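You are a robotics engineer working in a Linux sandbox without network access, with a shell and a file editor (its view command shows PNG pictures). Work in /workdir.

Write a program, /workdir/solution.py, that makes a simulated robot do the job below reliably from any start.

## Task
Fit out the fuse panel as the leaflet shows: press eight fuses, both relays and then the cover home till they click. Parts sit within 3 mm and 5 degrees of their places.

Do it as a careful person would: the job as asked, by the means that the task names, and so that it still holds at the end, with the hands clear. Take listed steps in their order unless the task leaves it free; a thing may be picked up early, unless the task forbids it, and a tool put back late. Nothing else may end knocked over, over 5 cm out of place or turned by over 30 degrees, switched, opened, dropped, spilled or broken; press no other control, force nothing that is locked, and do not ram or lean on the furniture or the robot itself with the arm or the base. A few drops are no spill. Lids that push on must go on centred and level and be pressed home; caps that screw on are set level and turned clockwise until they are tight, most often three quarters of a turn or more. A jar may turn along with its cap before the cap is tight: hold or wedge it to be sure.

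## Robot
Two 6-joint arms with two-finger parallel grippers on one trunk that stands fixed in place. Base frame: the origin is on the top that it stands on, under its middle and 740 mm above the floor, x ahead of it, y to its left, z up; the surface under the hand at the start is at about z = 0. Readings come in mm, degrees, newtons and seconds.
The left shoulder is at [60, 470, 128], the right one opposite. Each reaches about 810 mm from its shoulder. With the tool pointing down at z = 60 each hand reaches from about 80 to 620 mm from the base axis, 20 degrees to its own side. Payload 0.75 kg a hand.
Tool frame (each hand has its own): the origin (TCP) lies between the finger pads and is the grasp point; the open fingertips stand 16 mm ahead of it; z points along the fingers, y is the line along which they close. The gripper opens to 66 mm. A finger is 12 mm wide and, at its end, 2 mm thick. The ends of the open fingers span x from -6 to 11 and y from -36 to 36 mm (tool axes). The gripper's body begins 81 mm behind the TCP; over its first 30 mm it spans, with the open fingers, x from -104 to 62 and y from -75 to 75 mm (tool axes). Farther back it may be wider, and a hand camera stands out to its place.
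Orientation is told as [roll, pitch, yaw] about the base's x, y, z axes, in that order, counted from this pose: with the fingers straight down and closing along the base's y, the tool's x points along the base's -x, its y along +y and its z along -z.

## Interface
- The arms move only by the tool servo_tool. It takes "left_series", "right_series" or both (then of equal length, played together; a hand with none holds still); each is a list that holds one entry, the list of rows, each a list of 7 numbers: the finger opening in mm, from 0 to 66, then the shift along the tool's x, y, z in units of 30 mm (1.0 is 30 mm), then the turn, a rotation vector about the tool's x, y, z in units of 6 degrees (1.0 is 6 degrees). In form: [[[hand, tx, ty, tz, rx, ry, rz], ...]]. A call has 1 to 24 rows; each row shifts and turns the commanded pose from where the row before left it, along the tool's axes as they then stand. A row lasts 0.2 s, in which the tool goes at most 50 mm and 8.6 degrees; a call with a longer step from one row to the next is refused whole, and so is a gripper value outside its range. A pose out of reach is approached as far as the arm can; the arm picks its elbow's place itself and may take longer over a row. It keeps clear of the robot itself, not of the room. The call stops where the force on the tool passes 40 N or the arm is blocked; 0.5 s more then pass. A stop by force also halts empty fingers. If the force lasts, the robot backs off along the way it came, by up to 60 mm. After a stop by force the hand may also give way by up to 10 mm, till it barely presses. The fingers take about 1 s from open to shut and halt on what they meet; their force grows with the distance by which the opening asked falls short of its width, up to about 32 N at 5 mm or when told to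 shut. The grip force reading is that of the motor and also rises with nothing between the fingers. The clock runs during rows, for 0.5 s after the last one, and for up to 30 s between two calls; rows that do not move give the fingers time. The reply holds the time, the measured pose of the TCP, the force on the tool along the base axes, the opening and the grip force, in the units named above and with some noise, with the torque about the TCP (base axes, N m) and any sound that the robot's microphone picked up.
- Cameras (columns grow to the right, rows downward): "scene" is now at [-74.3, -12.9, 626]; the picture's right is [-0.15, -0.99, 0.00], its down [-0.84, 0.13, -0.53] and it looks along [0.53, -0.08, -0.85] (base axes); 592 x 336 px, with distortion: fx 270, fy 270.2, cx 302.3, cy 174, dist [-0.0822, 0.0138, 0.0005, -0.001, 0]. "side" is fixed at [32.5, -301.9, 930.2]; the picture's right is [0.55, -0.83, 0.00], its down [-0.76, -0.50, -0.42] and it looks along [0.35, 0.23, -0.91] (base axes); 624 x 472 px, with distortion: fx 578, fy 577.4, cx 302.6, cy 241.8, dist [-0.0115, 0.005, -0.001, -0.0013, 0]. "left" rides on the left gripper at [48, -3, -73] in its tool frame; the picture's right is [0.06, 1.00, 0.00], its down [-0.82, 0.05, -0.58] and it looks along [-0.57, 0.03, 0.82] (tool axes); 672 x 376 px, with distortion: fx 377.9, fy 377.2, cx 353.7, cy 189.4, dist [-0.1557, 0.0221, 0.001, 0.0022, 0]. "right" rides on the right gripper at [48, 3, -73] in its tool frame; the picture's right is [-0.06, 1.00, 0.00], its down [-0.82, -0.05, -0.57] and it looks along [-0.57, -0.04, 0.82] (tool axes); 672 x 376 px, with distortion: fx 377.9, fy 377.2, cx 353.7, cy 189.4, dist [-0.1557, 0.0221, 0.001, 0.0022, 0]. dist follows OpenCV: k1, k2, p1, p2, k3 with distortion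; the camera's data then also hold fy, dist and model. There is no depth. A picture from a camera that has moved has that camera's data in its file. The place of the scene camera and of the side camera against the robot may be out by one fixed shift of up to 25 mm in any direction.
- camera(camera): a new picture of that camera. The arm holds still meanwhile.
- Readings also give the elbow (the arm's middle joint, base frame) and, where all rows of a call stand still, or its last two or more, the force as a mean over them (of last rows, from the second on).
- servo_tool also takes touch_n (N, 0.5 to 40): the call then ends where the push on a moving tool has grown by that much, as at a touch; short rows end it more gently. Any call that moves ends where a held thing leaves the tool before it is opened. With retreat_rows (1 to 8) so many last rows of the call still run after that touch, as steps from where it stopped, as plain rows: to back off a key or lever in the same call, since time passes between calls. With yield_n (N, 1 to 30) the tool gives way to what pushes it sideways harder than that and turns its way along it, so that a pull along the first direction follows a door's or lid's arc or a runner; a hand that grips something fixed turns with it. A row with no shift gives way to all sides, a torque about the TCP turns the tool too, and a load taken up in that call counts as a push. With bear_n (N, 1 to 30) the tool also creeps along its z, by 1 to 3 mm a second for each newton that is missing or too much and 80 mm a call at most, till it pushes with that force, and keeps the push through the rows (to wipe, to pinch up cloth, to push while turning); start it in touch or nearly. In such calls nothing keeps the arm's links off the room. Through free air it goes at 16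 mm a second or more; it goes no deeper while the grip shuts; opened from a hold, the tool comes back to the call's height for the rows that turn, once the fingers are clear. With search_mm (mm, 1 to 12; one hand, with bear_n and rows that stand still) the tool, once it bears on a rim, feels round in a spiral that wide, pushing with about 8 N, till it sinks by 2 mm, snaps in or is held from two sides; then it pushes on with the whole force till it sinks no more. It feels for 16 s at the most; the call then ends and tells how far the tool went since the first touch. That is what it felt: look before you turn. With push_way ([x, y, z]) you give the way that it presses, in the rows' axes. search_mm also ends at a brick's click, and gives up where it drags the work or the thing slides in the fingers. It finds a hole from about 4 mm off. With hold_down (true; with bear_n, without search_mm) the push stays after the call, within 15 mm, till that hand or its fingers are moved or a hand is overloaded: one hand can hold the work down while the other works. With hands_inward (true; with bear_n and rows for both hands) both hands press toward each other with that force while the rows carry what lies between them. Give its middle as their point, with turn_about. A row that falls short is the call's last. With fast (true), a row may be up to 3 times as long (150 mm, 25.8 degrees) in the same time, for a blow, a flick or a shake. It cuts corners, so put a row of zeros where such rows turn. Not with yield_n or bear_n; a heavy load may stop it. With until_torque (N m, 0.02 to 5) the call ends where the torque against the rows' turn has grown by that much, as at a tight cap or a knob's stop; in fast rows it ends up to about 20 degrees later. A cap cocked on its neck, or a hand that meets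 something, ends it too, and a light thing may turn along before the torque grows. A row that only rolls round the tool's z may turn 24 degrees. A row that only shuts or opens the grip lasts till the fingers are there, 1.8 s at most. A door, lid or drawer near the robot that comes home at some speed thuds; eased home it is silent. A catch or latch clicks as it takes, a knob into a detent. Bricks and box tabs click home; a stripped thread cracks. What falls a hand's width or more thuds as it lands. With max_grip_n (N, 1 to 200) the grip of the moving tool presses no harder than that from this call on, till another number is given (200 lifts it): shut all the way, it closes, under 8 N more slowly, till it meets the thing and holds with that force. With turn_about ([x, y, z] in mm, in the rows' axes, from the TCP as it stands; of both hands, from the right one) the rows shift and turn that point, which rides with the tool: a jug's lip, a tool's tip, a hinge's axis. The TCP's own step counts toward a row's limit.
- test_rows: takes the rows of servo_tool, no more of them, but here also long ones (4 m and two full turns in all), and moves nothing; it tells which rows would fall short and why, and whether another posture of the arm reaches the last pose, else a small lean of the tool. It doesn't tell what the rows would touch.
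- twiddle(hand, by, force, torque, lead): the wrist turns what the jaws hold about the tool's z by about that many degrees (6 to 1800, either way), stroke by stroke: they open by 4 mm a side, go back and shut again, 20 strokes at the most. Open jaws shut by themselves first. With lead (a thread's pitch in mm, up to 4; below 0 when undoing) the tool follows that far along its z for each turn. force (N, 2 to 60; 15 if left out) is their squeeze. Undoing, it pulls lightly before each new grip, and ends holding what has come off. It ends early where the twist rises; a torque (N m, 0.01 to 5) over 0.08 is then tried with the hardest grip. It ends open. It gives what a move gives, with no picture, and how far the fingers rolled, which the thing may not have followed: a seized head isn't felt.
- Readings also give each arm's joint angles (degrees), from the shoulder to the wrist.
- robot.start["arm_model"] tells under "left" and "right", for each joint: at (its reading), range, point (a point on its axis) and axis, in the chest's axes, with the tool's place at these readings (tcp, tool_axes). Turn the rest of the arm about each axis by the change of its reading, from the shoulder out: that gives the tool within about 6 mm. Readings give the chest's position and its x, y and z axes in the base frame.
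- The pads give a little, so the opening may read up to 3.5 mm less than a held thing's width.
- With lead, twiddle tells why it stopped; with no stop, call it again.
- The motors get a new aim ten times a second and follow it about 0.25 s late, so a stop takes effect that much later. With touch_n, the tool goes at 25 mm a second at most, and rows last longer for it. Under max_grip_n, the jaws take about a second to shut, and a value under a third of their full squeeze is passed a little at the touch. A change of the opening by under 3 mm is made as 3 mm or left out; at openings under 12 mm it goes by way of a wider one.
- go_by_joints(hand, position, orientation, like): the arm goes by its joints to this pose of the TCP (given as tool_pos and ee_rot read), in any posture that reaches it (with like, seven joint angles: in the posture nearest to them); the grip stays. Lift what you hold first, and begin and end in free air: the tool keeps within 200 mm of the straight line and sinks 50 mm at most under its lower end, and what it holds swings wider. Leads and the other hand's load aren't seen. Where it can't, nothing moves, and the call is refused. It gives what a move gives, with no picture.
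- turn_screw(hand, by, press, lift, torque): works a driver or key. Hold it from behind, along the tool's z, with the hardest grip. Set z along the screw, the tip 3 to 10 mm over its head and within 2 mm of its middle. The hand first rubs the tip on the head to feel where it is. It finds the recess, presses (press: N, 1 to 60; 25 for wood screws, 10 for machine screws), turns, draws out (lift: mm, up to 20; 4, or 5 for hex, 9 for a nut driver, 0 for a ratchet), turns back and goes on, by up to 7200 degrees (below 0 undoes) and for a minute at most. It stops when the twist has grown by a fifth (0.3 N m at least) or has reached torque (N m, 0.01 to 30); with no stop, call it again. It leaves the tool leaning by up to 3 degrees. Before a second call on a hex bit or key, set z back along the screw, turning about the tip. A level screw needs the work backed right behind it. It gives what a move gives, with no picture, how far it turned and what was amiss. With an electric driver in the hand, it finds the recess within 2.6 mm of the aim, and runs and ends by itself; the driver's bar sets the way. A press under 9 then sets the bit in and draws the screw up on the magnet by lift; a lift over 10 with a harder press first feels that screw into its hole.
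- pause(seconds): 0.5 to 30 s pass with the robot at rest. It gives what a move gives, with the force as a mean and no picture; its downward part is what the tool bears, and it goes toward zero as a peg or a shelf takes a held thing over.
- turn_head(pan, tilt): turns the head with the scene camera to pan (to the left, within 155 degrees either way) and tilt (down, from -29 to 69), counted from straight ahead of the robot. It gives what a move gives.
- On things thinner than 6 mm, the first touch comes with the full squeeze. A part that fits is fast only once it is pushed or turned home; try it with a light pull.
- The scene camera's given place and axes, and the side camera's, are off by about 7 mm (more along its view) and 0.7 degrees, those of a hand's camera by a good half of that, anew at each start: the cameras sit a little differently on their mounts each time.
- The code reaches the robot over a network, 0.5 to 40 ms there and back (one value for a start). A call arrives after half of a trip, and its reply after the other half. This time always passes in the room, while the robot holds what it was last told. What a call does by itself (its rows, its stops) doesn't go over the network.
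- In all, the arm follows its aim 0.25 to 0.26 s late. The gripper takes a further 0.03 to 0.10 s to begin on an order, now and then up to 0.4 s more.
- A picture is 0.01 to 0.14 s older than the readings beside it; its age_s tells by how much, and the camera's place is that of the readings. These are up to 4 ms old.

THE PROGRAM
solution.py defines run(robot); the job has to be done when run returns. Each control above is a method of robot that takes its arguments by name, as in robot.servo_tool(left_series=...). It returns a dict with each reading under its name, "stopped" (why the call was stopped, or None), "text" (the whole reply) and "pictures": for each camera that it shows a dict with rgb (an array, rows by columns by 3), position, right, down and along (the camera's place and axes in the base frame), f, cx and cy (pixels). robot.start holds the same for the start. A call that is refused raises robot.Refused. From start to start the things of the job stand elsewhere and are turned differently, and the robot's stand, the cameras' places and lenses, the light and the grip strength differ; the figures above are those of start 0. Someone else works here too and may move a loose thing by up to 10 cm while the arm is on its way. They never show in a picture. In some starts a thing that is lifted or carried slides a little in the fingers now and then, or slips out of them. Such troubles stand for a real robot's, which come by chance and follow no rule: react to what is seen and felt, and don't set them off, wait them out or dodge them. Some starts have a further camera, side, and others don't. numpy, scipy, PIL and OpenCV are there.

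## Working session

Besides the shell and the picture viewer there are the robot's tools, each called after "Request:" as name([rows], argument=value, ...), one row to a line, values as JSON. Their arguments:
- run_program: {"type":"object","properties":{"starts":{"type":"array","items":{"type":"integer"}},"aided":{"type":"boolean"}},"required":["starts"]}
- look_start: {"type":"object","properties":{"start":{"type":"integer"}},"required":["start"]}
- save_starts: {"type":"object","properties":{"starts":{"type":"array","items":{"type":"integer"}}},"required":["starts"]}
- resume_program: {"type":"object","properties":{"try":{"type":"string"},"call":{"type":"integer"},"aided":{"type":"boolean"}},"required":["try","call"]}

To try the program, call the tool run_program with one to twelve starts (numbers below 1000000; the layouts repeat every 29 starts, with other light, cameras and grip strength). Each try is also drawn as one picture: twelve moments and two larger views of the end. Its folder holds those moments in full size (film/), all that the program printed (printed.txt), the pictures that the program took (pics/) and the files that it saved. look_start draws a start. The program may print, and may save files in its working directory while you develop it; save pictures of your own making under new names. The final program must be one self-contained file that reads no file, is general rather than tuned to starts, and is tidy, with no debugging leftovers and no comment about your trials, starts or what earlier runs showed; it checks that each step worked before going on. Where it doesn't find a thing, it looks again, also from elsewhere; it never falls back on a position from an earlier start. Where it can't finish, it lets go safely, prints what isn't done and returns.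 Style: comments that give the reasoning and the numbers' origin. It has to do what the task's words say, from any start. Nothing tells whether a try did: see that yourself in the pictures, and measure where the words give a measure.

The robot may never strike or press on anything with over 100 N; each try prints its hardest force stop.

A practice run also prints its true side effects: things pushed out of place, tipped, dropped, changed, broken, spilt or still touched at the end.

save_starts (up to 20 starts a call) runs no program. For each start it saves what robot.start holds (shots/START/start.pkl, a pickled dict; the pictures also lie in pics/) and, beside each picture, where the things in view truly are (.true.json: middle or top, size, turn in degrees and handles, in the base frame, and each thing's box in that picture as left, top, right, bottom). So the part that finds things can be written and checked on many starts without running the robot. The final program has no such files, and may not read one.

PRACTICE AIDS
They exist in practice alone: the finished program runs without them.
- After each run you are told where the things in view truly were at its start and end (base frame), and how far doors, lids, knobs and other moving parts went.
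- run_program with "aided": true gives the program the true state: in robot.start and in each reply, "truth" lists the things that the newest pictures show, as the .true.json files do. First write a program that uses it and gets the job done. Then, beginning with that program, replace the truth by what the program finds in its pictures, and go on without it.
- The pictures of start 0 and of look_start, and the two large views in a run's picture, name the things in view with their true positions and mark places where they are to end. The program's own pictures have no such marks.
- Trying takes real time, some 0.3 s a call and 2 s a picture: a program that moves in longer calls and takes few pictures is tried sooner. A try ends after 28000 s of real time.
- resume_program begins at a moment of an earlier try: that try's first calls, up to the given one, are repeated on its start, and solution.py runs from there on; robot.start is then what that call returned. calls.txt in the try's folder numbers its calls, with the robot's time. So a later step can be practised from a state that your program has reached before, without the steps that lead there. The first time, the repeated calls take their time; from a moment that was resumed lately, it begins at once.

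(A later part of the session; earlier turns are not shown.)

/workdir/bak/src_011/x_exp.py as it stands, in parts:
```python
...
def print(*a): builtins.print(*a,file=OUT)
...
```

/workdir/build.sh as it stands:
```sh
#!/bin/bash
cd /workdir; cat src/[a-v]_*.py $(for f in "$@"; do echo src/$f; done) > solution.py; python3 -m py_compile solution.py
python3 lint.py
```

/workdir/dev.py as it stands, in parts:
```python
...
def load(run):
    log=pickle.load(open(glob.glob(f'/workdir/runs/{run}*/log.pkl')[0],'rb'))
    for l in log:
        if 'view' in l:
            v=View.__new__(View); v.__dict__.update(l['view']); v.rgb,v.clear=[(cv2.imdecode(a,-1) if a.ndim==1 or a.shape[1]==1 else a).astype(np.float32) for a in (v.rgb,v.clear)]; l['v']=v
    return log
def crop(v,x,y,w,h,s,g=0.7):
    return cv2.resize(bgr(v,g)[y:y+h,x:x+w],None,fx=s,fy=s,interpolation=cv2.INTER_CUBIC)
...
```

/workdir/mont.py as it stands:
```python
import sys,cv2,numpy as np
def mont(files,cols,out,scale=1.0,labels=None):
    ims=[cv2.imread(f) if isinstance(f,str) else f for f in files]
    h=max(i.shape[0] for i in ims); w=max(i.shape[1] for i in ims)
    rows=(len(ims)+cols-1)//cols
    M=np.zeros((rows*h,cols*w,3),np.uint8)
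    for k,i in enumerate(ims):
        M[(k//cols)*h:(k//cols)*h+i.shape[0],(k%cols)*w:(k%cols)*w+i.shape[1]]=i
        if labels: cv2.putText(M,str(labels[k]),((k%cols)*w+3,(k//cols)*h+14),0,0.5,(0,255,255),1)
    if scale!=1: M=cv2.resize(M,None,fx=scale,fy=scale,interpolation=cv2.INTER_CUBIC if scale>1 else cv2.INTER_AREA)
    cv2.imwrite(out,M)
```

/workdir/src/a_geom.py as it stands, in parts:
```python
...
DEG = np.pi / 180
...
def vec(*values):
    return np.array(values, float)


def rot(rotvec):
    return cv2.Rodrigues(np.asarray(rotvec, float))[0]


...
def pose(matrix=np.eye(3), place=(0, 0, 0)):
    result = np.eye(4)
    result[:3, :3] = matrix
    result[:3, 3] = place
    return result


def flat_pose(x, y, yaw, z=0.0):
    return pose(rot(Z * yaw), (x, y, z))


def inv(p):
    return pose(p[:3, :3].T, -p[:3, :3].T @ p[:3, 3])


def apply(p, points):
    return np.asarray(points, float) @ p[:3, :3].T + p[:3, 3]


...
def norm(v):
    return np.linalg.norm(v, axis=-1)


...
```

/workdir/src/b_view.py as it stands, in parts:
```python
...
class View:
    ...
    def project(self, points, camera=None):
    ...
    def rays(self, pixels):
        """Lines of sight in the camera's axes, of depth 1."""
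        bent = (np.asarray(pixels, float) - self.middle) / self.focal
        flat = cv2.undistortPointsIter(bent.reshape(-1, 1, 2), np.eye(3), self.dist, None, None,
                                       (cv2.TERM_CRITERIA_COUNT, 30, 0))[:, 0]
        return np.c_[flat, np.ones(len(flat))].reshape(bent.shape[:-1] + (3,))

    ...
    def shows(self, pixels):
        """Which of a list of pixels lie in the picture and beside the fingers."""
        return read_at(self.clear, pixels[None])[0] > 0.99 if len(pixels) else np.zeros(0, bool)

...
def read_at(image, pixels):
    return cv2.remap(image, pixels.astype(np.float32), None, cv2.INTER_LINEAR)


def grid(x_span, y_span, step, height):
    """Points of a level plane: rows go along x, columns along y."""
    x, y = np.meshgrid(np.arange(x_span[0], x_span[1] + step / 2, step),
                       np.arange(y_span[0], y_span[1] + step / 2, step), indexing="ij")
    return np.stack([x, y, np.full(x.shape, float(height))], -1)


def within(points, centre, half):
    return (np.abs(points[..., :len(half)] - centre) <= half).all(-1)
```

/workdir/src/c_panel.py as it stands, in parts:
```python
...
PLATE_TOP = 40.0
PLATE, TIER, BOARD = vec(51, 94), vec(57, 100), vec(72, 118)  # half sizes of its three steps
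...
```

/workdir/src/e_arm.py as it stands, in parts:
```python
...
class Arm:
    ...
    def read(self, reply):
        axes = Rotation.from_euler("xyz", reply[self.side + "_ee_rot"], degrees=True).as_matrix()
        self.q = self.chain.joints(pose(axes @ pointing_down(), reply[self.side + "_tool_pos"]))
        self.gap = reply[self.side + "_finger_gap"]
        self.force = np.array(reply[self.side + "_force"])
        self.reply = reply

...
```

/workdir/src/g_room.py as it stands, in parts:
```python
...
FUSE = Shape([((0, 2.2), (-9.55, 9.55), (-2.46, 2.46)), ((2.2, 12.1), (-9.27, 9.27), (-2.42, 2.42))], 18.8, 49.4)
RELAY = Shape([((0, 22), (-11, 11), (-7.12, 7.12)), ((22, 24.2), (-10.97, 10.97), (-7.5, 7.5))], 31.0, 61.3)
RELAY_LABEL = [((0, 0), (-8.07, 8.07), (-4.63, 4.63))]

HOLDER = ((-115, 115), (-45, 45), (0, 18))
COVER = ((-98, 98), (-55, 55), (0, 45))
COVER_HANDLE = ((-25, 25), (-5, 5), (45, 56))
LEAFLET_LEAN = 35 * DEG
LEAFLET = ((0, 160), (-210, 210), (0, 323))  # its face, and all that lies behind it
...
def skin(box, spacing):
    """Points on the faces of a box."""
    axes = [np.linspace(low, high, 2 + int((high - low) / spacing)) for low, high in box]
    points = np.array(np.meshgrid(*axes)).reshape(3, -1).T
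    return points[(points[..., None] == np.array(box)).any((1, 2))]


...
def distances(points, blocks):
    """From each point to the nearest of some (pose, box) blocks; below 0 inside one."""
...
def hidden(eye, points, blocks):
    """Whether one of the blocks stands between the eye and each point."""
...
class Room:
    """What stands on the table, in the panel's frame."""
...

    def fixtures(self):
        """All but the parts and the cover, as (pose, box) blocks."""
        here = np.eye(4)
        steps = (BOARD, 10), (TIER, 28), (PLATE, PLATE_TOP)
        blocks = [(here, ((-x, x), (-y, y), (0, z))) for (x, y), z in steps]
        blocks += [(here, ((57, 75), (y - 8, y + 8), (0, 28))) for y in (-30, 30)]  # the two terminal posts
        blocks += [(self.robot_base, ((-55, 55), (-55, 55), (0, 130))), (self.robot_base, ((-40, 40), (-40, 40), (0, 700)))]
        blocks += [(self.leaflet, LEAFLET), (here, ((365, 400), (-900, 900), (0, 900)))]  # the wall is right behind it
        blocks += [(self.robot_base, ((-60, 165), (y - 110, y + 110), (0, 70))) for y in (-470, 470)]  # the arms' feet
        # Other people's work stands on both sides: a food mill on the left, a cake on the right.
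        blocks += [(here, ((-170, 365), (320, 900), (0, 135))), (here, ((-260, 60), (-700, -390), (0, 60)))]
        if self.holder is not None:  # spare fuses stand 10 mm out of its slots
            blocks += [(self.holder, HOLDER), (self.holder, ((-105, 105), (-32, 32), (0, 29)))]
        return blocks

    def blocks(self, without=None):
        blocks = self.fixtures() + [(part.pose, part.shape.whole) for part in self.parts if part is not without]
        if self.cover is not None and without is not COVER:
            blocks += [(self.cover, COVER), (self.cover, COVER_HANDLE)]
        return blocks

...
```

View /workdir/v/a.png

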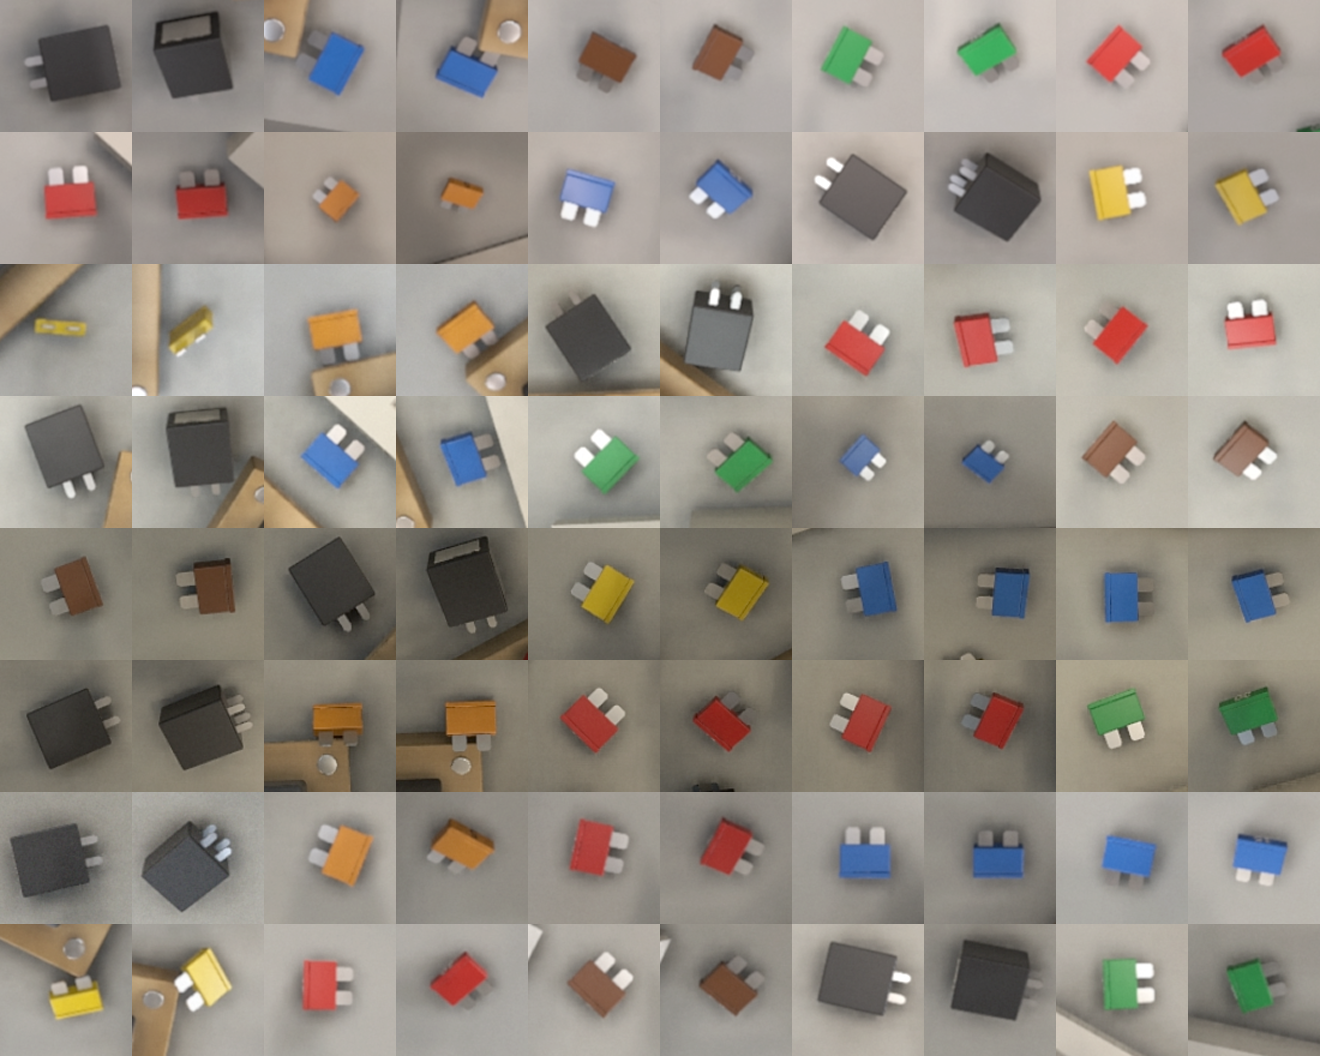

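```bash
cd /workdir; sed -i 's/(-700, -390), (0, 60)/(-700, -390), (0, 72)/' src/g_room.py; ./build.sh x_log.py x_exp.py
```

```text
(no output)
```

Request:
run_program(starts=[47,48,50,43,51,57,35,39], aided=true)

```text
start 47: the program ran to its end; ended at 276 s after 197 calls; force stops 0; side effects: none; picture: runs/015_start47/film.png
truly, at the start (base frame, mm): red blade fuse middle [333.0, -194.0, 3.0], turned 151.0 degrees; blue blade fuse middle [242.0, -54.0, 3.0], turned 40.0 degrees; orange blade fuse middle [246.0, 11.0, 3.0], turned -62.0 degrees; green blade fuse middle [468.0, -60.0, 3.0], turned -71.0 degrees; brown blade fuse middle [487.0, -137.0, 3.0], turned -24.0 degrees; yellow blade fuse middle [441.0, -138.0, 3.0], turned 46.0 degrees; red blade fuse middle [251.0, -344.0, 3.0], turned 36.0 degrees; blue blade fuse middle [244.0, -176.0, 3.0], turned -29.0 degrees; relay middle [473.0, -14.0, 8.0], turned 164.0 degrees; relay middle [446.0, 44.0, 13.0], turned -47.0 degrees; clear panel cover middle [346.0, 157.0, 28.0], turned 9.0 degrees; purple blade fuse middle [335.0, -239.0, 18.0], turned -90.0 degrees; white blade fuse middle [263.0, -281.0, 18.0], turned -90.0 degrees; fuse holder middle [355.0, -260.0, 9.0], turned -90.0 degrees; leaflet middle [622.0, -93.0, 133.0], turned -90.0 degrees; brass crank nut middle [410.0, 290.0, 16.0], turned -90.0 degrees
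truly, at the end (base frame, mm): red blade fuse middle [333.0, -194.0, 3.0], turned 151.0 degrees; blue blade fuse middle [242.0, -54.0, 3.0], turned 40.0 degrees; orange blade fuse middle [246.0, 11.0, 3.0], turned -62.0 degrees; green blade fuse middle [468.0, -60.0, 3.0], turned -71.0 degrees; brown blade fuse middle [487.0, -137.0, 3.0], turned -24.0 degrees; yellow blade fuse middle [441.0, -138.0, 3.0], turned 46.0 degrees; red blade fuse middle [251.0, -344.0, 3.0], turned 36.0 degrees; blue blade fuse middle [244.0, -176.0, 3.0], turned -29.0 degrees; relay middle [473.0, -14.0, 8.0], turned 164.0 degrees; relay middle [446.0, 44.0, 13.0], turned -47.0 degrees; clear panel cover middle [346.0, 157.0, 28.0], turned 9.0 degrees; white blade fuse middle [263.0, -281.0, 18.0], turned -90.0 degrees; small pumpkin roll middle [265.0, -520.0, 37.0], turned -90.0 degrees; purple blade fuse middle [335.0, -239.0, 18.0], turned -90.0 degrees; sugared slate board middle [265.0, -520.0, 4.0], turned -90.0 degrees; fuse holder middle [355.0, -260.0, 9.0], turned -90.0 degrees

start 48: the program ran to its end; ended at 296 s after 199 calls; force stops 0; side effects: none; picture: runs/015_start48/film.png
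truly, at the start (base frame, mm): red blade fuse middle [150.0, -316.0, 3.0], turned 161.0 degrees; blue blade fuse middle [417.0, -374.0, 3.0], turned 94.0 degrees; orange blade fuse middle [346.0, -372.0, 3.0], turned 71.0 degrees; green blade fuse middle [148.0, -43.0, 3.0], turned -102.0 degrees; brown blade fuse middle [131.0, -199.0, 3.0], turned 50.0 degrees; yellow blade fuse middle [94.0, -118.0, 3.0], turned 73.0 degrees; red blade fuse middle [222.0, 58.0, 3.0], turned 70.0 degrees; blue blade fuse middle [192.0, -9.0, 3.0], turned -75.0 degrees; relay middle [165.0, -91.0, 8.0], turned -109.0 degrees; relay middle [354.0, -193.0, 12.0], turned 17.0 degrees; clear panel cover middle [369.0, 129.0, 28.0], turned -13.0 degrees; food mill bowl middle [377.0, 565.0, 66.0], turned -90.0 degrees; bearing sleeve middle [410.0, 360.0, 32.0], turned -90.0 degrees; thumb nut middle [465.0, 365.0, 16.0], turned -90.0 degrees; mill paddle middle [325.0, 325.0, 62.0], turned -90.0 degrees; mill parts board middle [365.0, 325.0, 10.0], turned -90.0 degrees
truly, at the end (base frame, mm): red blade fuse middle [150.0, -316.0, 3.0], turned 161.0 degrees; blue blade fuse middle [417.0, -374.0, 3.0], turned 94.0 degrees; orange blade fuse middle [346.0, -372.0, 3.0], turned 71.0 degrees; green blade fuse middle [148.0, -43.0, 3.0], turned -102.0 degrees; brown blade fuse middle [131.0, -199.0, 3.0], turned 50.0 degrees; yellow blade fuse middle [94.0, -118.0, 3.0], turned 73.0 degrees; red blade fuse middle [222.0, 58.0, 3.0], turned 70.0 degrees; blue blade fuse middle [192.0, -9.0, 3.0], turned -75.0 degrees; relay middle [165.0, -91.0, 8.0], turned -109.0 degrees; relay middle [354.0, -193.0, 12.0], turned 17.0 degrees; clear panel cover middle [369.0, 129.0, 28.0],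 turned -13.0 degrees; fuse holder middle [355.0, -260.0, 9.0], turned -90.0 degrees; purple blade fuse middle [335.0, -239.0, 18.0], turned -90.0 degrees; white blade fuse middle [263.0, -281.0, 18.0], turned -90.0 degrees; food mill bowl middle [377.0, 565.0, 66.0], turned -90.0 degrees; small pumpkin roll middle [265.0, -520.0, 37.0], turned -90.0 degrees

start 50: the program ran to its end; ended at 274 s after 201 calls; force stops 0; side effects: none; picture: runs/015_start50/film.png
truly, at the start (base frame, mm): red blade fuse middle [451.0, -22.0, 3.0], turned 4.0 degrees; blue blade fuse middle [484.0, -161.0, 3.0], turned -145.0 degrees; orange blade fuse middle [264.0, -23.0, 3.0], turned 119.0 degrees; green blade fuse middle [179.0, -67.0, 3.0], turned -85.0 degrees; brown blade fuse middle [252.0, -335.0, 3.0], turned 89.0 degrees; yellow blade fuse middle [473.0, -374.0, 3.0], turned -127.0 degrees; red blade fuse middle [473.0, -96.0, 3.0], turned 25.0 degrees; blue blade fuse middle [490.0, -22.0, 3.0], turned -145.0 degrees; relay middle [206.0, -81.0, 8.0], turned -79.0 degrees; relay middle [241.0, -176.0, 8.0], turned 16.0 degrees; clear panel cover middle [388.0, 160.0, 28.0], turned -2.0 degrees; purple blade fuse middle [335.0, -239.0, 18.0], turned -90.0 degrees; fuse holder middle [355.0, -260.0, 9.0], turned -90.0 degrees; white blade fuse middle [263.0, -281.0, 18.0], turned -90.0 degrees; brass crank nut middle [410.0, 290.0, 16.0], turned -90.0 degrees; mill paddle middle [325.0, 325.0, 62.0], turned -90.0 degrees
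truly, at the end (base frame, mm): red blade fuse middle [451.0, -22.0, 3.0], turned 4.0 degrees; blue blade fuse middle [484.0, -161.0, 3.0], turned -145.0 degrees; orange blade fuse middle [264.0, -23.0, 3.0], turned 119.0 degrees; green blade fuse middle [179.0, -67.0, 3.0], turned -85.0 degrees; brown blade fuse middle [252.0, -335.0, 3.0], turned 89.0 degrees; yellow blade fuse middle [473.0, -374.0, 3.0], turned -127.0 degrees; red blade fuse middle [473.0, -96.0, 3.0], turned 25.0 degrees; blue blade fuse middle [490.0, -22.0, 3.0], turned -145.0 degrees; relay middle [206.0, -81.0, 8.0], turned -79.0 degrees; relay middle [241.0, -176.0, 8.0], turned 16.0 degrees; clear panel cover middle [388.0, 160.0, 28.0], turned -2.0 degrees; fuse holder middle [355.0, -260.0, 9.0], turned -90.0 degrees; food mill bowl middle [377.0, 566.0, 66.0], turned -90.0 degrees; purple blade fuse middle [335.0, -239.0, 18.0], turned -90.0 degrees; small pumpkin roll middle [265.0, -520.0, 37.0], turned -90.0 degrees; sugared slate board middle [265.0, -520.0, 4.0], turned -90.0 degrees

start 43: the program ran to its end; ended at 284 s after 190 calls; force stops 0; side effects: none; picture: runs/015_start43/film.png
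truly, at the start (base frame, mm): red blade fuse middle [507.0, -318.0, 3.0], turned 65.0 degrees; blue blade fuse middle [481.0, 14.0, 3.0], turned 153.0 degrees; orange blade fuse middle [484.0, -171.0, 3.0], turned -5.0 degrees; green blade fuse middle [583.0, -317.0, 3.0], turned 154.0 degrees; brown blade fuse middle [424.0, -342.0, 3.0], turned -118.0 degrees; yellow blade fuse middle [458.0, -114.0, 3.0], turned 6.0 degrees; red blade fuse middle [360.0, -341.0, 3.0], turned 67.0 degrees; blue blade fuse middle [222.0, 5.0, 3.0], turned 148.0 degrees; relay middle [205.0, -259.0, 8.0], turned 10.0 degrees; relay middle [173.0, -43.0, 8.0], turned -42.0 degrees; clear panel cover middle [330.0, 160.0, 28.0], turned 3.0 degrees; food mill bowl middle [377.0, 565.0, 66.0], turned -90.0 degrees; bearing sleeve middle [410.0, 360.0, 32.0], turned -90.0 degrees; small pumpkin roll middle [265.0, -520.0, 37.0], turned -90.0 degrees; thumb nut middle [465.0, 365.0, 16.0], turned -90.0 degrees; mill paddle middle [325.0, 325.0, 62.0], turned -90.0 degrees
truly, at the end (base frame, mm): red blade fuse middle [507.0, -318.0, 3.0], turned 65.0 degrees; blue blade fuse middle [481.0, 14.0, 3.0], turned 153.0 degrees; orange blade fuse middle [484.0, -171.0, 3.0], turned -5.0 degrees; green blade fuse middle [583.0, -317.0, 3.0], turned 154.0 degrees; brown blade fuse middle [424.0, -342.0, 3.0], turned -118.0 degrees; yellow blade fuse middle [458.0, -114.0, 3.0], turned 6.0 degrees; red blade fuse middle [360.0, -341.0, 3.0], turned 67.0 degrees; blue blade fuse middle [222.0, 5.0, 3.0], turned 148.0 degrees; relay middle [205.0, -259.0, 8.0], turned 10.0 degrees; relay middle [173.0, -43.0, 8.0], turned -42.0 degrees; clear panel cover middle [330.0, 160.0, 28.0], turned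 3.0 degrees; fuse holder middle [355.0, -260.0, 9.0], turned -90.0 degrees; purple blade fuse middle [335.0, -239.0, 18.0], turned -90.0 degrees; white blade fuse middle [263.0, -281.0, 18.0], turned -90.0 degrees; small pumpkin roll middle [265.0, -520.0, 37.0], turned -90.0 degrees; sugared slate board middle [265.0, -520.0, 4.0], turned -90.0 degrees

start 51: the program ran to its end; ended at 287 s after 199 calls; force stops 0; side effects: none; picture: runs/015_start51/film.png
truly, at the start (base frame, mm): red blade fuse middle [227.0, -57.0, 3.0], turned 23.0 degrees; blue blade fuse middle [455.0, -72.0, 3.0], turned 18.0 degrees; orange blade fuse middle [439.0, 152.0, 3.0], turned 135.0 degrees; green blade fuse middle [487.0, -113.0, 3.0], turned -45.0 degrees; brown blade fuse middle [493.0, 4.0, 3.0], turned -176.0 degrees; yellow blade fuse middle [465.0, -155.0, 3.0], turned 99.0 degrees; red blade fuse middle [359.0, -338.0, 3.0], turned 78.0 degrees; blue blade fuse middle [504.0, -172.0, 3.0], turned 90.0 degrees; relay middle [409.0, -412.0, 8.0], turned 52.0 degrees; relay middle [211.0, -109.0, 8.0], turned 58.0 degrees; clear panel cover middle [199.0, 90.0, 28.0], turned -79.0 degrees; purple blade fuse middle [335.0, -239.0, 18.0], turned -90.0 degrees; white blade fuse middle [263.0, -281.0, 18.0], turned -90.0 degrees; fuse holder middle [355.0, -260.0, 9.0], turned -90.0 degrees; brass crank nut middle [410.0, 290.0, 16.0], turned -90.0 degrees; mill paddle middle [325.0, 325.0, 62.0], turned -90.0 degrees
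truly, at the end (base frame, mm): red blade fuse middle [227.0, -57.0, 3.0], turned 23.0 degrees; blue blade fuse middle [455.0, -72.0, 3.0], turned 18.0 degrees; orange blade fuse middle [439.0, 152.0, 3.0], turned 135.0 degrees; green blade fuse middle [487.0, -113.0, 3.0], turned -45.0 degrees; brown blade fuse middle [493.0, 4.0, 3.0], turned -176.0 degrees; yellow blade fuse middle [465.0, -155.0, 3.0], turned 99.0 degrees; red blade fuse middle [359.0, -338.0, 3.0], turned 78.0 degrees; blue blade fuse middle [504.0, -172.0, 3.0], turned 90.0 degrees; relay middle [409.0, -412.0, 8.0], turned 52.0 degrees; relay middle [211.0, -109.0, 8.0], turned 58.0 degrees; clear panel cover middle [199.0, 90.0, 28.0], turned -79.0 degrees; fuse holder middle [355.0, -260.0, 9.0], turned -90.0 degrees; small pumpkin roll middle [265.0, -520.0, 37.0], turned -90.0 degrees; purple blade fuse middle [335.0, -239.0, 18.0], turned -90.0 degrees; sugared slate board middle [265.0, -520.0, 4.0], turned -90.0 degrees; food mill bowl middle [377.0, 565.0, 66.0], turned -90.0 degrees

start 57: the program ran to its end; ended at 272 s after 191 calls; force stops 0; side effects: none; picture: runs/015_start57/film.png
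truly, at the start (base frame, mm): red blade fuse middle [475.0, -50.0, 3.0], turned 19.0 degrees; blue blade fuse middle [200.0, -322.0, 3.0], turned -43.0 degrees; orange blade fuse middle [477.0, 41.0, 3.0], turned -98.0 degrees; green blade fuse middle [245.0, -115.0, 3.0], turned -36.0 degrees; brown blade fuse middle [167.0, -16.0, 3.0], turned -129.0 degrees; yellow blade fuse middle [436.0, -198.0, 3.0], turned -107.0 degrees; red blade fuse middle [256.0, 3.0, 3.0], turned -62.0 degrees; blue blade fuse middle [351.0, -366.0, 3.0], turned -7.0 degrees; relay middle [482.0, -148.0, 8.0], turned 36.0 degrees; relay middle [370.0, -195.0, 8.0], turned -110.0 degrees; clear panel cover middle [177.0, 120.0, 28.0], turned 8.0 degrees; purple blade fuse middle [335.0, -239.0, 18.0], turned -90.0 degrees; fuse holder middle [355.0, -260.0, 9.0], turned -90.0 degrees; white blade fuse middle [263.0, -281.0, 18.0], turned -90.0 degrees; mill paddle middle [325.0, 325.0, 62.0], turned -90.0 degrees; brass crank nut middle [410.0, 290.0, 16.0], turned -90.0 degrees
truly, at the end (base frame, mm): red blade fuse middle [475.0, -50.0, 3.0], turned 19.0 degrees; blue blade fuse middle [200.0, -322.0, 3.0], turned -43.0 degrees; orange blade fuse middle [477.0, 41.0, 3.0], turned -98.0 degrees; green blade fuse middle [245.0, -115.0, 3.0], turned -36.0 degrees; brown blade fuse middle [167.0, -16.0, 3.0], turned -129.0 degrees; yellow blade fuse middle [436.0, -198.0, 3.0], turned -107.0 degrees; red blade fuse middle [256.0, 3.0, 3.0], turned -62.0 degrees; blue blade fuse middle [351.0, -366.0, 3.0], turned -7.0 degrees; relay middle [482.0, -148.0, 8.0], turned 36.0 degrees; relay middle [370.0, -195.0, 8.0], turned -110.0 degrees; clear panel cover middle [177.0, 120.0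, 28.0], turned 8.0 degrees; fuse holder middle [355.0, -260.0, 9.0], turned -90.0 degrees; small pumpkin roll middle [265.0, -520.0, 37.0], turned -90.0 degrees; white blade fuse middle [263.0, -281.0, 18.0], turned -90.0 degrees; sugared slate board middle [265.0, -520.0, 4.0], turned -90.0 degrees; purple blade fuse middle [335.0, -239.0, 18.0], turned -90.0 degrees

start 35: the program ran to its end; ended at 288 s after 205 calls; force stops 0; side effects: none; picture: runs/015_start35/film.png
truly, at the start (base frame, mm): red blade fuse middle [460.0, -105.0, 3.0], turned 139.0 degrees; blue blade fuse middle [350.0, -305.0, 3.0], turned -170.0 degrees; orange blade fuse middle [433.0, -301.0, 3.0], turned -18.0 degrees; green blade fuse middle [389.0, -322.0, 3.0], turned -24.0 degrees; brown blade fuse middle [199.0, -189.0, 3.0], turned 135.0 degrees; yellow blade fuse middle [511.0, -230.0, 3.0], turned 105.0 degrees; red blade fuse middle [231.0, 32.0, 3.0], turned 83.0 degrees; blue blade fuse middle [451.0, 14.0, 3.0], turned 2.0 degrees; relay middle [549.0, -335.0, 8.0], turned -127.0 degrees; relay middle [169.0, -66.0, 8.0], turned 101.0 degrees; clear panel cover middle [375.0, 190.0, 28.0], turned -6.0 degrees; fuse holder middle [355.0, -210.0, 9.0], turned -90.0 degrees; purple blade fuse middle [335.0, -189.0, 18.0], turned -90.0 degrees; white blade fuse middle [263.0, -231.0, 18.0], turned -90.0 degrees; small pumpkin roll middle [265.0, -470.0, 37.0], turned -90.0 degrees; leaflet middle [628.0, 15.0, 133.0], turned -92.0 degrees
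truly, at the end (base frame, mm): red blade fuse middle [460.0, -105.0, 3.0], turned 139.0 degrees; blue blade fuse middle [350.0, -305.0, 3.0], turned -170.0 degrees; orange blade fuse middle [433.0, -301.0, 3.0], turned -18.0 degrees; green blade fuse middle [389.0, -322.0, 3.0], turned -24.0 degrees; brown blade fuse middle [199.0, -189.0, 3.0], turned 135.0 degrees; yellow blade fuse middle [511.0, -230.0, 3.0], turned 105.0 degrees; red blade fuse middle [231.0, 32.0, 3.0], turned 83.0 degrees; blue blade fuse middle [451.0, 14.0, 3.0], turned 2.0 degrees; relay middle [549.0, -335.0, 8.0], turned -127.0 degrees; relay middle [169.0, -66.0, 8.0], turned 101.0 degrees; clear panel cover middle [375.0, 190.0, 28.0], turned -6.0 degrees; mill paddle middle [325.0, 375.0, 62.0], turned -90.0 degrees; food mill bowl middle [377.0, 615.0, 66.0], turned -90.0 degrees; fuse holder middle [355.0, -210.0, 9.0], turned -90.0 degrees; bearing sleeve middle [410.0, 410.0, 32.0], turned -90.0 degrees; mill parts board middle [365.0, 375.0, 10.0], turned -90.0 degrees

start 39: the program ran to its end; ended at 288 s after 194 calls; force stops 0; side effects: none; picture: runs/015_start39/film.png
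truly, at the start (base frame, mm): red blade fuse middle [239.0, -131.0, 3.0], turned -118.0 degrees; blue blade fuse middle [271.0, -9.0, 3.0], turned -105.0 degrees; orange blade fuse middle [228.0, -13.0, 3.0], turned -174.0 degrees; green blade fuse middle [166.0, -27.0, 3.0], turned -123.0 degrees; brown blade fuse middle [478.0, 86.0, 3.0], turned 46.0 degrees; yellow blade fuse middle [367.0, -193.0, 3.0], turned -47.0 degrees; red blade fuse middle [329.0, -358.0, 3.0], turned -118.0 degrees; blue blade fuse middle [207.0, -218.0, 3.0], turned 133.0 degrees; relay middle [442.0, -46.0, 8.0], turned 2.0 degrees; relay middle [127.0, -80.0, 8.0], turned 151.0 degrees; clear panel cover middle [345.0, 152.0, 28.0], turned -175.0 degrees; purple blade fuse middle [335.0, -239.0, 18.0], turned -90.0 degrees; white blade fuse middle [263.0, -281.0, 18.0], turned -90.0 degrees; fuse holder middle [355.0, -260.0, 9.0], turned -90.0 degrees; brass crank nut middle [410.0, 290.0, 16.0], turned -90.0 degrees; leaflet middle [625.0, -40.0, 133.0], turned -92.0 degrees
truly, at the end (base frame, mm): red blade fuse middle [239.0, -131.0, 3.0], turned -118.0 degrees; blue blade fuse middle [271.0, -9.0, 3.0], turned -105.0 degrees; orange blade fuse middle [228.0, -13.0, 3.0], turned -174.0 degrees; green blade fuse middle [166.0, -27.0, 3.0], turned -123.0 degrees; brown blade fuse middle [478.0, 86.0, 3.0], turned 46.0 degrees; yellow blade fuse middle [367.0, -193.0, 3.0], turned -47.0 degrees; red blade fuse middle [329.0, -358.0, 3.0], turned -118.0 degrees; blue blade fuse middle [207.0, -218.0, 3.0], turned 133.0 degrees; relay middle [442.0, -46.0, 8.0], turned 2.0 degrees; relay middle [127.0, -80.0, 8.0], turned 151.0 degrees; clear panel cover middle [345.0,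 152.0, 28.0], turned -175.0 degrees; white blade fuse middle [263.0, -281.0, 18.0], turned -90.0 degrees; small pumpkin roll middle [265.0, -520.0, 37.0], turned -90.0 degrees; fuse holder middle [355.0, -260.0, 9.0], turned -90.0 degrees; sugared slate board middle [265.0, -520.0, 4.0], turned -90.0 degrees; purple blade fuse middle [335.0, -239.0, 18.0], turned -90.0 degrees
```

```bash
cd /workdir; cat >> dev.py <<'E'
RUNS=[r.split('/')[-1] for r in sorted(glob.glob('/workdir/runs/01[45]_*'))]
KINDS=('green','orange','blue','red','yellow','brown','relay')
def truth_of(log):
    T=[l for l in log if l['kind']=='truth'][0]; toW=inv(flat_pose(355,T['py']-3.3,0)); room=Room(inv(toW)); parts=[]; found={}
    for t in T['things']:
        c=apply(toW,t['centre']); n=t['name'].split()[0]
        if n in KINDS: parts.append((n,c,t))
        if t['name']=='fuse holder': room.holder=flat_pose(*c[:2],(t['yaw']+90)*DEG)
        if n=='clear': room.cover=flat_pose(*c[:2],t['yaw']*DEG)
        if n=='leaflet' and abs(c[1])<200: room.leaflet=flat_pose(*c[:2],(t['yaw']+90)*DEG)@pose(rot(Y*LEAFLET_LEAN),(-96.5,0,0))
    return room,parts
E
cat > t2.py <<'E'
from dev import *
import collections
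S=collections.defaultdict(list)
for r in RUNS:
    log=load(r); room,parts=truth_of(log)
    for l in log:
        if l['kind']!='pic' or not l['tag'].startswith(('close','survey')): continue
        v=l['v']
        g=grid((-280,320),(-380,280),10,0).reshape(-1,3); g=g[distances(g,room.blocks())>10]; g=g[~hidden(v.pose[:3,3],g,room.blocks())]
        uv=v.project(g); ok=v.shows(uv)
        if ok.sum()<20: continue
        tab=read_at(v.rgb,uv[ok][None])[0]; W=np.percentile(tab,60,axis=0)
        for n,c,t in parts+[('wood',vec(65,y,10),None) for y in (-80,0,80)]+[('wood',vec(-65,y,10),None) for y in (-80,0,80)]+[('plate',vec(0,-48,40),None)]:
            uv=v.project(c)
            if not v.shows(uv+np.array([(15,15),(-15,-15),(15,-15),(-15,15)])).all() or hidden(v.pose[:3,3],(c+Z)[None],room.fixtures())[0]: continue
            x,y=uv.round().astype(int); rad=int(9*378/norm(c-v.pose[:3,3])) if t else 2
            p=(v.rgb[max(y-rad,0):y+rad+1,max(x-rad,0):x+rad+1]/W).reshape(-1,3); k=np.ptp(p,axis=1) if n!='relay' else -p.mean(1)
            col=np.median(p[k>=np.percentile(k,75)],axis=0) if t else np.median(p,axis=0)
            near=norm(g[ok]-c)<45; loc=np.median(tab[near],axis=0)/W if near.sum()>3 else np.ones(3)
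            S[n].append(np.r_[col,loc])
pickle.dump(dict(S),open('/tmp/col.pkl','wb'))
for n,a in S.items():
    a=np.array(a)
    for c in (a[:,:3],a[:,:3]/a[:,3:]):
        hue=np.degrees(np.arctan2((c[:,1]-c[:,2])*.866,c[:,0]-(c[:,1]+c[:,2])/2)); ch=np.ptp(c,axis=1); q=lambda x:np.percentile(x,(0,2,50,98,100))
        print('%-7s'%n,len(a),'hue',q(hue).round(),'chroma',q(ch),'max',q(c.max(1)),'sat',q(ch/c.max(1)))
E
python3 t2.py
```

```text
red     169 hue [-6. -3.  1.  3.  4.] chroma [0.52 0.58 0.79 1.   1.22] max [0.84 0.9  1.15 1.46 1.56] sat [0.4  0.48 0.72 0.82 0.84]
red     169 hue [-4. -3.  1.  3.  4.] chroma [0.56 0.6  0.83 1.02 1.07] max [0.97 1.07 1.18 1.35 1.46] sat [0.38 0.48 0.72 0.81 0.84]
blue    160 hue [-142. -142. -140. -134. -131.] chroma [0.52 0.55 0.83 0.96 1.14] max [0.8  0.98 1.16 1.44 1.69] sat [0.36 0.39 0.73 0.81 0.83]
blue    160 hue [-145. -143. -140. -134. -131.] chroma [0.49 0.52 0.86 0.97 1.03] max [1.05 1.09 1.19 1.34 1.43] sat [0.35 0.39 0.73 0.81 0.83]
relay   161 hue [-156. -145.  -76.   51.  167.] chroma [0.   0.   0.01 0.06 0.09] max [0.15 0.2  0.3  0.52 0.58] sat [0.   0.01 0.04 0.16 0.22]
relay   161 hue [-150. -148.  -66.   43.  139.] chroma [0.   0.   0.01 0.07 0.09] max [0.17 0.22 0.35 0.6  0.68] sat [0.   0.01 0.04 0.15 0.19]
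wood    369 hue [-129.   29.   32.   37.   38.] chroma [0.02 0.15 0.31 0.41 0.44] max [0.42 0.49 0.76 0.94 1.01] sat [0.04 0.27 0.39 0.51 0.54]
wood    369 hue [-126.   25.   32.   37.   44.] chroma [0.02 0.17 0.33 0.42 0.57] max [0.4  0.59 0.8  1.02 1.36] sat [0.04 0.24 0.39 0.5  0.54]
orange  82 hue [24. 26. 31. 33. 34.] chroma [0.47 0.55 0.91 1.04 1.04] max [0.89 0.9  1.23 1.41 1.5 ] sat [0.4  0.43 0.75 0.84 0.84]
orange  82 hue [24. 26. 31. 34. 34.] chroma [0.47 0.57 0.96 1.08 1.21] max [1.12 1.14 1.29 1.43 1.46] sat [0.4  0.43 0.75 0.84 0.85]
yellow  83 hue [47. 47. 50. 53. 53.] chroma [0.46 0.55 0.99 1.2  1.23] max [0.7  0.89 1.28 1.54 1.62] sat [0.47 0.5  0.79 0.91 0.97]
yellow  83 hue [46. 48. 51. 53. 53.] chroma [0.49 0.56 1.03 1.31 1.33] max [0.75 0.98 1.36 1.52 1.53] sat [0.44 0.49 0.79 0.91 0.97]
green   93 hue [-140.  122.  135.  143.  145.] chroma [0.29 0.36 0.53 0.68 0.71] max [0.64 0.73 0.89 1.14 2.2 ] sat [0.22 0.3  0.63 0.73 0.78]
green   93 hue [-139.  123.  135.  140.  143.] chroma [0.28 0.35 0.57 0.69 0.74] max [0.83 0.85 0.92 1.09 2.11] sat [0.21 0.3  0.63 0.73 0.78]
brown   78 hue [-141. -102.   18.   21.   22.] chroma [0.06 0.17 0.33 0.39 0.42] max [0.48 0.55 0.67 1.2  1.4 ] sat [0.08 0.15 0.5  0.62 0.65]
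brown   78 hue [-140.  -96.   18.   21.   22.] chroma [0.06 0.19 0.34 0.39 0.41] max [0.59 0.59 0.68 1.23 1.5 ] sat [0.07 0.15 0.5  0.62 0.66]
plate   29 hue [-144. -142. -133. -121. -121.] chroma [0.02 0.02 0.05 0.08 0.08] max [0.41 0.43 0.52 0.65 0.69] sat [0.04 0.04 0.08 0.14 0.15]
plate   29 hue [-144. -142. -133. -121. -121.] chroma [0.02 0.02 0.05 0.08 0.08] max [0.41 0.43 0.52 0.65 0.69] sat [0.04 0.04 0.08 0.14 0.15]
```

```bash
cd /workdir; cat > src/j_parts.py <<'E'

# ---------------------------------------------------------------- telling the parts apart

# Against the table's grey: the span of hues in degrees, and the least chroma. Glare adds white,
# which leaves the hue as it is. Wood has the hue of orange, but under half its chroma.
COLOURS = {"red": (-15, 9, 0.25), "brown": (9, 25, 0.13), "orange": (25, 41, 0.44), "yellow": (41, 65, 0.3),
           "green": (105, 165, 0.18), "blue": (-165, -118, 0.25)}

TABLE = grid((-290, 330), (-380, 290), 20, 0).reshape(-1, 3)  # where the job's things may lie


def tones(view, room):
    """The picture in units of the bare table's colour."""
    bare = TABLE[(distances(TABLE, room.blocks()) > 8) & ~hidden(view.pose[:3, 3], TABLE + Z, room.blocks())]
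    pixels = view.project(bare)
    pixels = pixels[view.shows(pixels)]
    samples = read_at(view.rgb, pixels[None])[0] if len(pixels) > 8 else view.rgb[view.clear > 0]
    return view.rgb / np.float32(np.percentile(samples, 60 if len(pixels) > 8 else 85, axis=0) + 1)


def hue_and_chroma(tone):
    red, green, blue = np.moveaxis(tone, -1, 0)
    return np.arctan2(0.866 * (green - blue), red - (green + blue) / 2) / DEG, np.ptp(tone, axis=-1)


def layers_of(name, view, tone, label=False):
    """What fit_outline needs to find a part's edges: its own hue, or for a relay its darkness."""
    if name == "relay":
        grey = tone.mean(2)
        return [(view, 1.1 - grey, 0.05, RELAY.boxes)] + [(view, grey, 0.05, RELAY_LABEL)] * label
    own = np.mean(COLOURS[name][:2]) * DEG
    return [(view, tone @ np.float32(np.cos(own - vec(0, 120, 240) * DEG)), 0.04, FUSE.boxes)]


def painted(view, blocks, grow):
    """A mask of the pixels that show some blocks, each made larger by `grow`."""
    mask = np.zeros(view.clear.shape, np.uint8)
    for p, box in blocks:
        points = apply(p, skin(np.array(box) + vec(-grow, grow), 25))
        local = apply(inv(view.pose), points)
        points = points[local[:, 2] > 0.45 * norm(local)]
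        if len(points) > 2:
            cv2.fillConvexPoly(mask, cv2.convexHull(view.project(points).round().astype(np.int32)), 1)
    return mask > 0


class Blob:
    """A patch of a part's colour: where its line of sight comes to rest, and how large it is there."""

    def __init__(self, name, view, contour, room):
        self.name, self.view = name, view
        self.rays = view.rays(cv2.convexHull(contour)[:, 0])[:, :2].astype(np.float32)
        moments = cv2.moments(self.rays * 1000)
        self.ray = view.pose[:3, :3] @ vec(moments["m10"] / moments["m00"], moments["m01"] / moments["m00"], 1000) / 1000
        half = (RELAY if name == "relay" else FUSE).half[2]
        # It lies on the highest top that is under its line of sight.
        self.level = max(level for level in LEVELS if level <= room.top_under(self.at(level + half)))
        self.point = self.at(self.level + half)

    def at(self, height):
        eye = self.view.pose[:3, 3]
        return eye + self.ray * (height - eye[2]) / min(self.ray[2], -0.05)

    def sides(self, point):
        """Its least and greatest side in mm, if it were at that point."""
        return np.sort(cv2.minAreaRect(self.rays * 1000)[1]) / 1000 * apply(inv(self.view.pose), point)[2]


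def blobs_in(view, tone, room):
    """All patches that may be a loose part, and the dark bars that may be the cover's handle."""
    hue, chroma = hue_and_chroma(cv2.GaussianBlur(tone, (0, 0), 0.7))
    masks = {name: (hue > low) & (hue <= high) & (chroma > least) for name, (low, high, least) in COLOURS.items()}
    grey = np.where(painted(view, room.fixtures(tall=False), 2.5) | (view.clear < 1), np.float32(1), tone.max(2))
    span = int(45 * view.focal[0] / view.pose[2, 3])  # wider than a relay, so closing wipes it out
    ground = cv2.morphologyEx(cv2.blur(grey, (3, 3)), cv2.MORPH_CLOSE, np.ones((span, span)))
    masks["relay"] = (grey < 0.62 * np.minimum(ground, 1.1)) & (chroma < 0.13)
    inside = cv2.erode(view.clear, np.ones((5, 5)), borderValue=0)
    blobs = []
    for name, mask in masks.items():
        size = int((2.5 if name == "relay" else 1.2) * view.focal[0] / view.pose[2, 3]) + 2
        mask = cv2.morphologyEx(np.uint8(mask), cv2.MORPH_CLOSE, np.ones((2, 2)), anchor=(0, 0)) if False else np.uint8(mask)
        mask = cv2.morphologyEx(mask, cv2.MORPH_OPEN, np.ones((size | 1, size | 1)))
        for contour in cv2.findContours(mask, cv2.RETR_EXTERNAL, cv2.CHAIN_APPROX_NONE)[0]:
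            if cv2.contourArea(contour) < 25 or inside[contour[:, 0, 1], contour[:, 0, 0]].mean() < 0.85:
                continue
            blob = Blob(name, view, contour, room)
            short, long = blob.sides(blob.point)
            if hidden(view.pose[:3, 3], blob.point[None], room.surroundings())[0] or not within(blob.point, (20, -45), (340, 365)):
                continue
            if name == "relay" and abs(blob.sides(blob.at(COVER_HANDLE[2][1]))[1] - 52) < 9 and short < 30:
                blob.name, blob.point = "cover", blob.at(COVER_HANDLE[2][1] - 3)
                blobs.append(blob)
            elif (12 < short < 34 and 18 < long < 40) if name == "relay" else (2.5 < short < 20 and 11 < long < 26):
                blobs.append(blob)
    return blobs
E
python3 - <<'E'
p='/workdir/src/g_room.py'; s=open(p).read()
a=s.index('    def fixtures(self):'); b=s.index('    def blocks(self')
s=s[:a]+'''    def surroundings(self):
        """What stands round the work, as (pose, box) blocks."""
        here = np.eye(4)
        blocks = [(self.robot_base, ((-55, 55), (-55, 55), (0, 130))), (self.robot_base, ((-40, 40), (-40, 40), (0, 700)))]
        blocks += [(self.robot_base, ((-60, 165), (y - 110, y + 110), (0, 70))) for y in (-470, 470)]  # the arms' feet
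        blocks += [(self.leaflet, LEAFLET), (here, ((365, 400), (-900, 900), (0, 900)))]  # the wall is right behind it
        blocks += [(here, ((57, 75), (y - 8, y + 8), (0, 28))) for y in (-30, 30)]  # the panel's two terminal posts
        # Other people's work stands on both sides: a food mill on the left, a cake on the right.
        return blocks + [(here, ((-170, 365), (320, 900), (0, 135))), (here, ((-260, 60), (-700, -390), (0, 72)))]

    def tops(self):
        """The panel's three steps and the holder: what a part may lie on."""
        blocks = [(np.eye(4), ((-x, x), (-y, y), (0, z))) for (x, y), z in ((BOARD, 10), (TIER, 28), (PLATE, PLATE_TOP))]
        return blocks + [(self.holder, HOLDER)] * (self.holder is not None)

    def top_under(self, point):
        return max([0] + [box[2][1] for p, box in self.tops() if within(apply(inv(p), point), 0, (box[0][1], box[1][1]))])

    def fixtures(self):
        spares = self.holder, ((-105, 105), (-32, 32), (0, 29))  # spare fuses stand 10 mm out of its slots
        return self.surroundings() + self.tops() + [spares] * (self.holder is not None)

'''+s[b:]
s=s.replace("HOLDER = ((","LEVELS = 0, 10, 18, 28, 40  # the table, the board, the holder, the panel's tier and its plate\nHOLDER = ((")
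open(p,'w').write(s)
p='/workdir/src/j_parts.py'; s=open(p).read()
s=s.replace("painted(view, room.fixtures(tall=False), 2.5)","painted(view, room.tops(), 2.5)")
s=s.replace("        mask = cv2.morphologyEx(np.uint8(mask), cv2.MORPH_CLOSE, np.ones((2, 2)), anchor=(0, 0)) if False else np.uint8(mask)\n","").replace("mask = cv2.morphologyEx(mask, cv2.MORPH_OPEN","mask = cv2.morphologyEx(np.uint8(mask), cv2.MORPH_OPEN")
open(p,'w').write(s)
E
mv src/j_survey.py src/m_survey.py
cat > t2.py <<'E'
from dev import *
ims=[];E=[];t0=time.time();nv=0
for r in RUNS:
    log=load(r); room,parts=truth_of(log); parts.append(('cover',apply(room.cover,(0,0,53)),None)); room.cover=None; cnt=np.zeros(len(parts),int); fp=[]
    for l in log:
        if l['kind']!='pic' or l['tag']!='survey': continue
        v=l['v']; nv+=1
        for b in blobs_in(v,tones(v,room),room):
            d=[norm(b.point-c)+99*(n!=b.name) for n,c,t in parts]; k=np.argmin(d)
            if d[k]<15: cnt[k]+=1; E.append(np.r_[b.point-parts[k][1]][:2])
            else:
                fp.append((b.name,b.point.round(),b.sides(b.point).round())); x,y=np.maximum(v.project(b.point)-35,0).astype(int); im=crop(v,x,y,70,70,1.5); cv2.putText(im,b.name,(2,12),0,.45,(0,255,255)); ims.append(im)
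    print(r,cnt,[parts[k][:2] for k in np.where(cnt==0)[0]],len(fp))
print(np.percentile(norm(np.array(E)),(50,90,100)),(time.time()-t0)/nv)
mont(ims[:72],12,'v/a.png')
E
rm -f v/a.png; python3 t2.py
```

```text
014_start12 [4 2 3 3 2 2 3 4 3 3 3] [] 1
014_start13 [4 3 2 3 4 3 2 2 1 1 3] [] 1
014_start27 [1 2 1 4 3 4 2 2 3 3 1] [] 0
014_start7 [3 4 1 4 5 1 4 1 2 2 2] [] 0
015_start35 [5 3 5 4 2 5 5 4 3 3 3] [] 1
015_start39 [4 5 5 2 2 3 1 4 2 2 1] [] 1
015_start43 [1 1 5 1 3 3 3 6 1 3 1] [] 1
015_start47 [4 4 5 4 3 4 3 2 1 0 1] [('relay', array([ 91. , 107.3,  13. ]))] 2
015_start48 [2 2 3 3 3 2 3 6 3 1 1] [] 3
015_start50 [4 4 4 3 2 3 3 4 3 1 2] [] 3
015_start51 [5 4 3 4 1 2 2 2 1 2 2] [] 1
015_start57 [4 2 1 3 5 3 3 3 2 3 0] [('cover', array([-178. ,  183.3,   53. ]))] 4
[ 4.91  7.03 10.43] 0.05988977787762704
```

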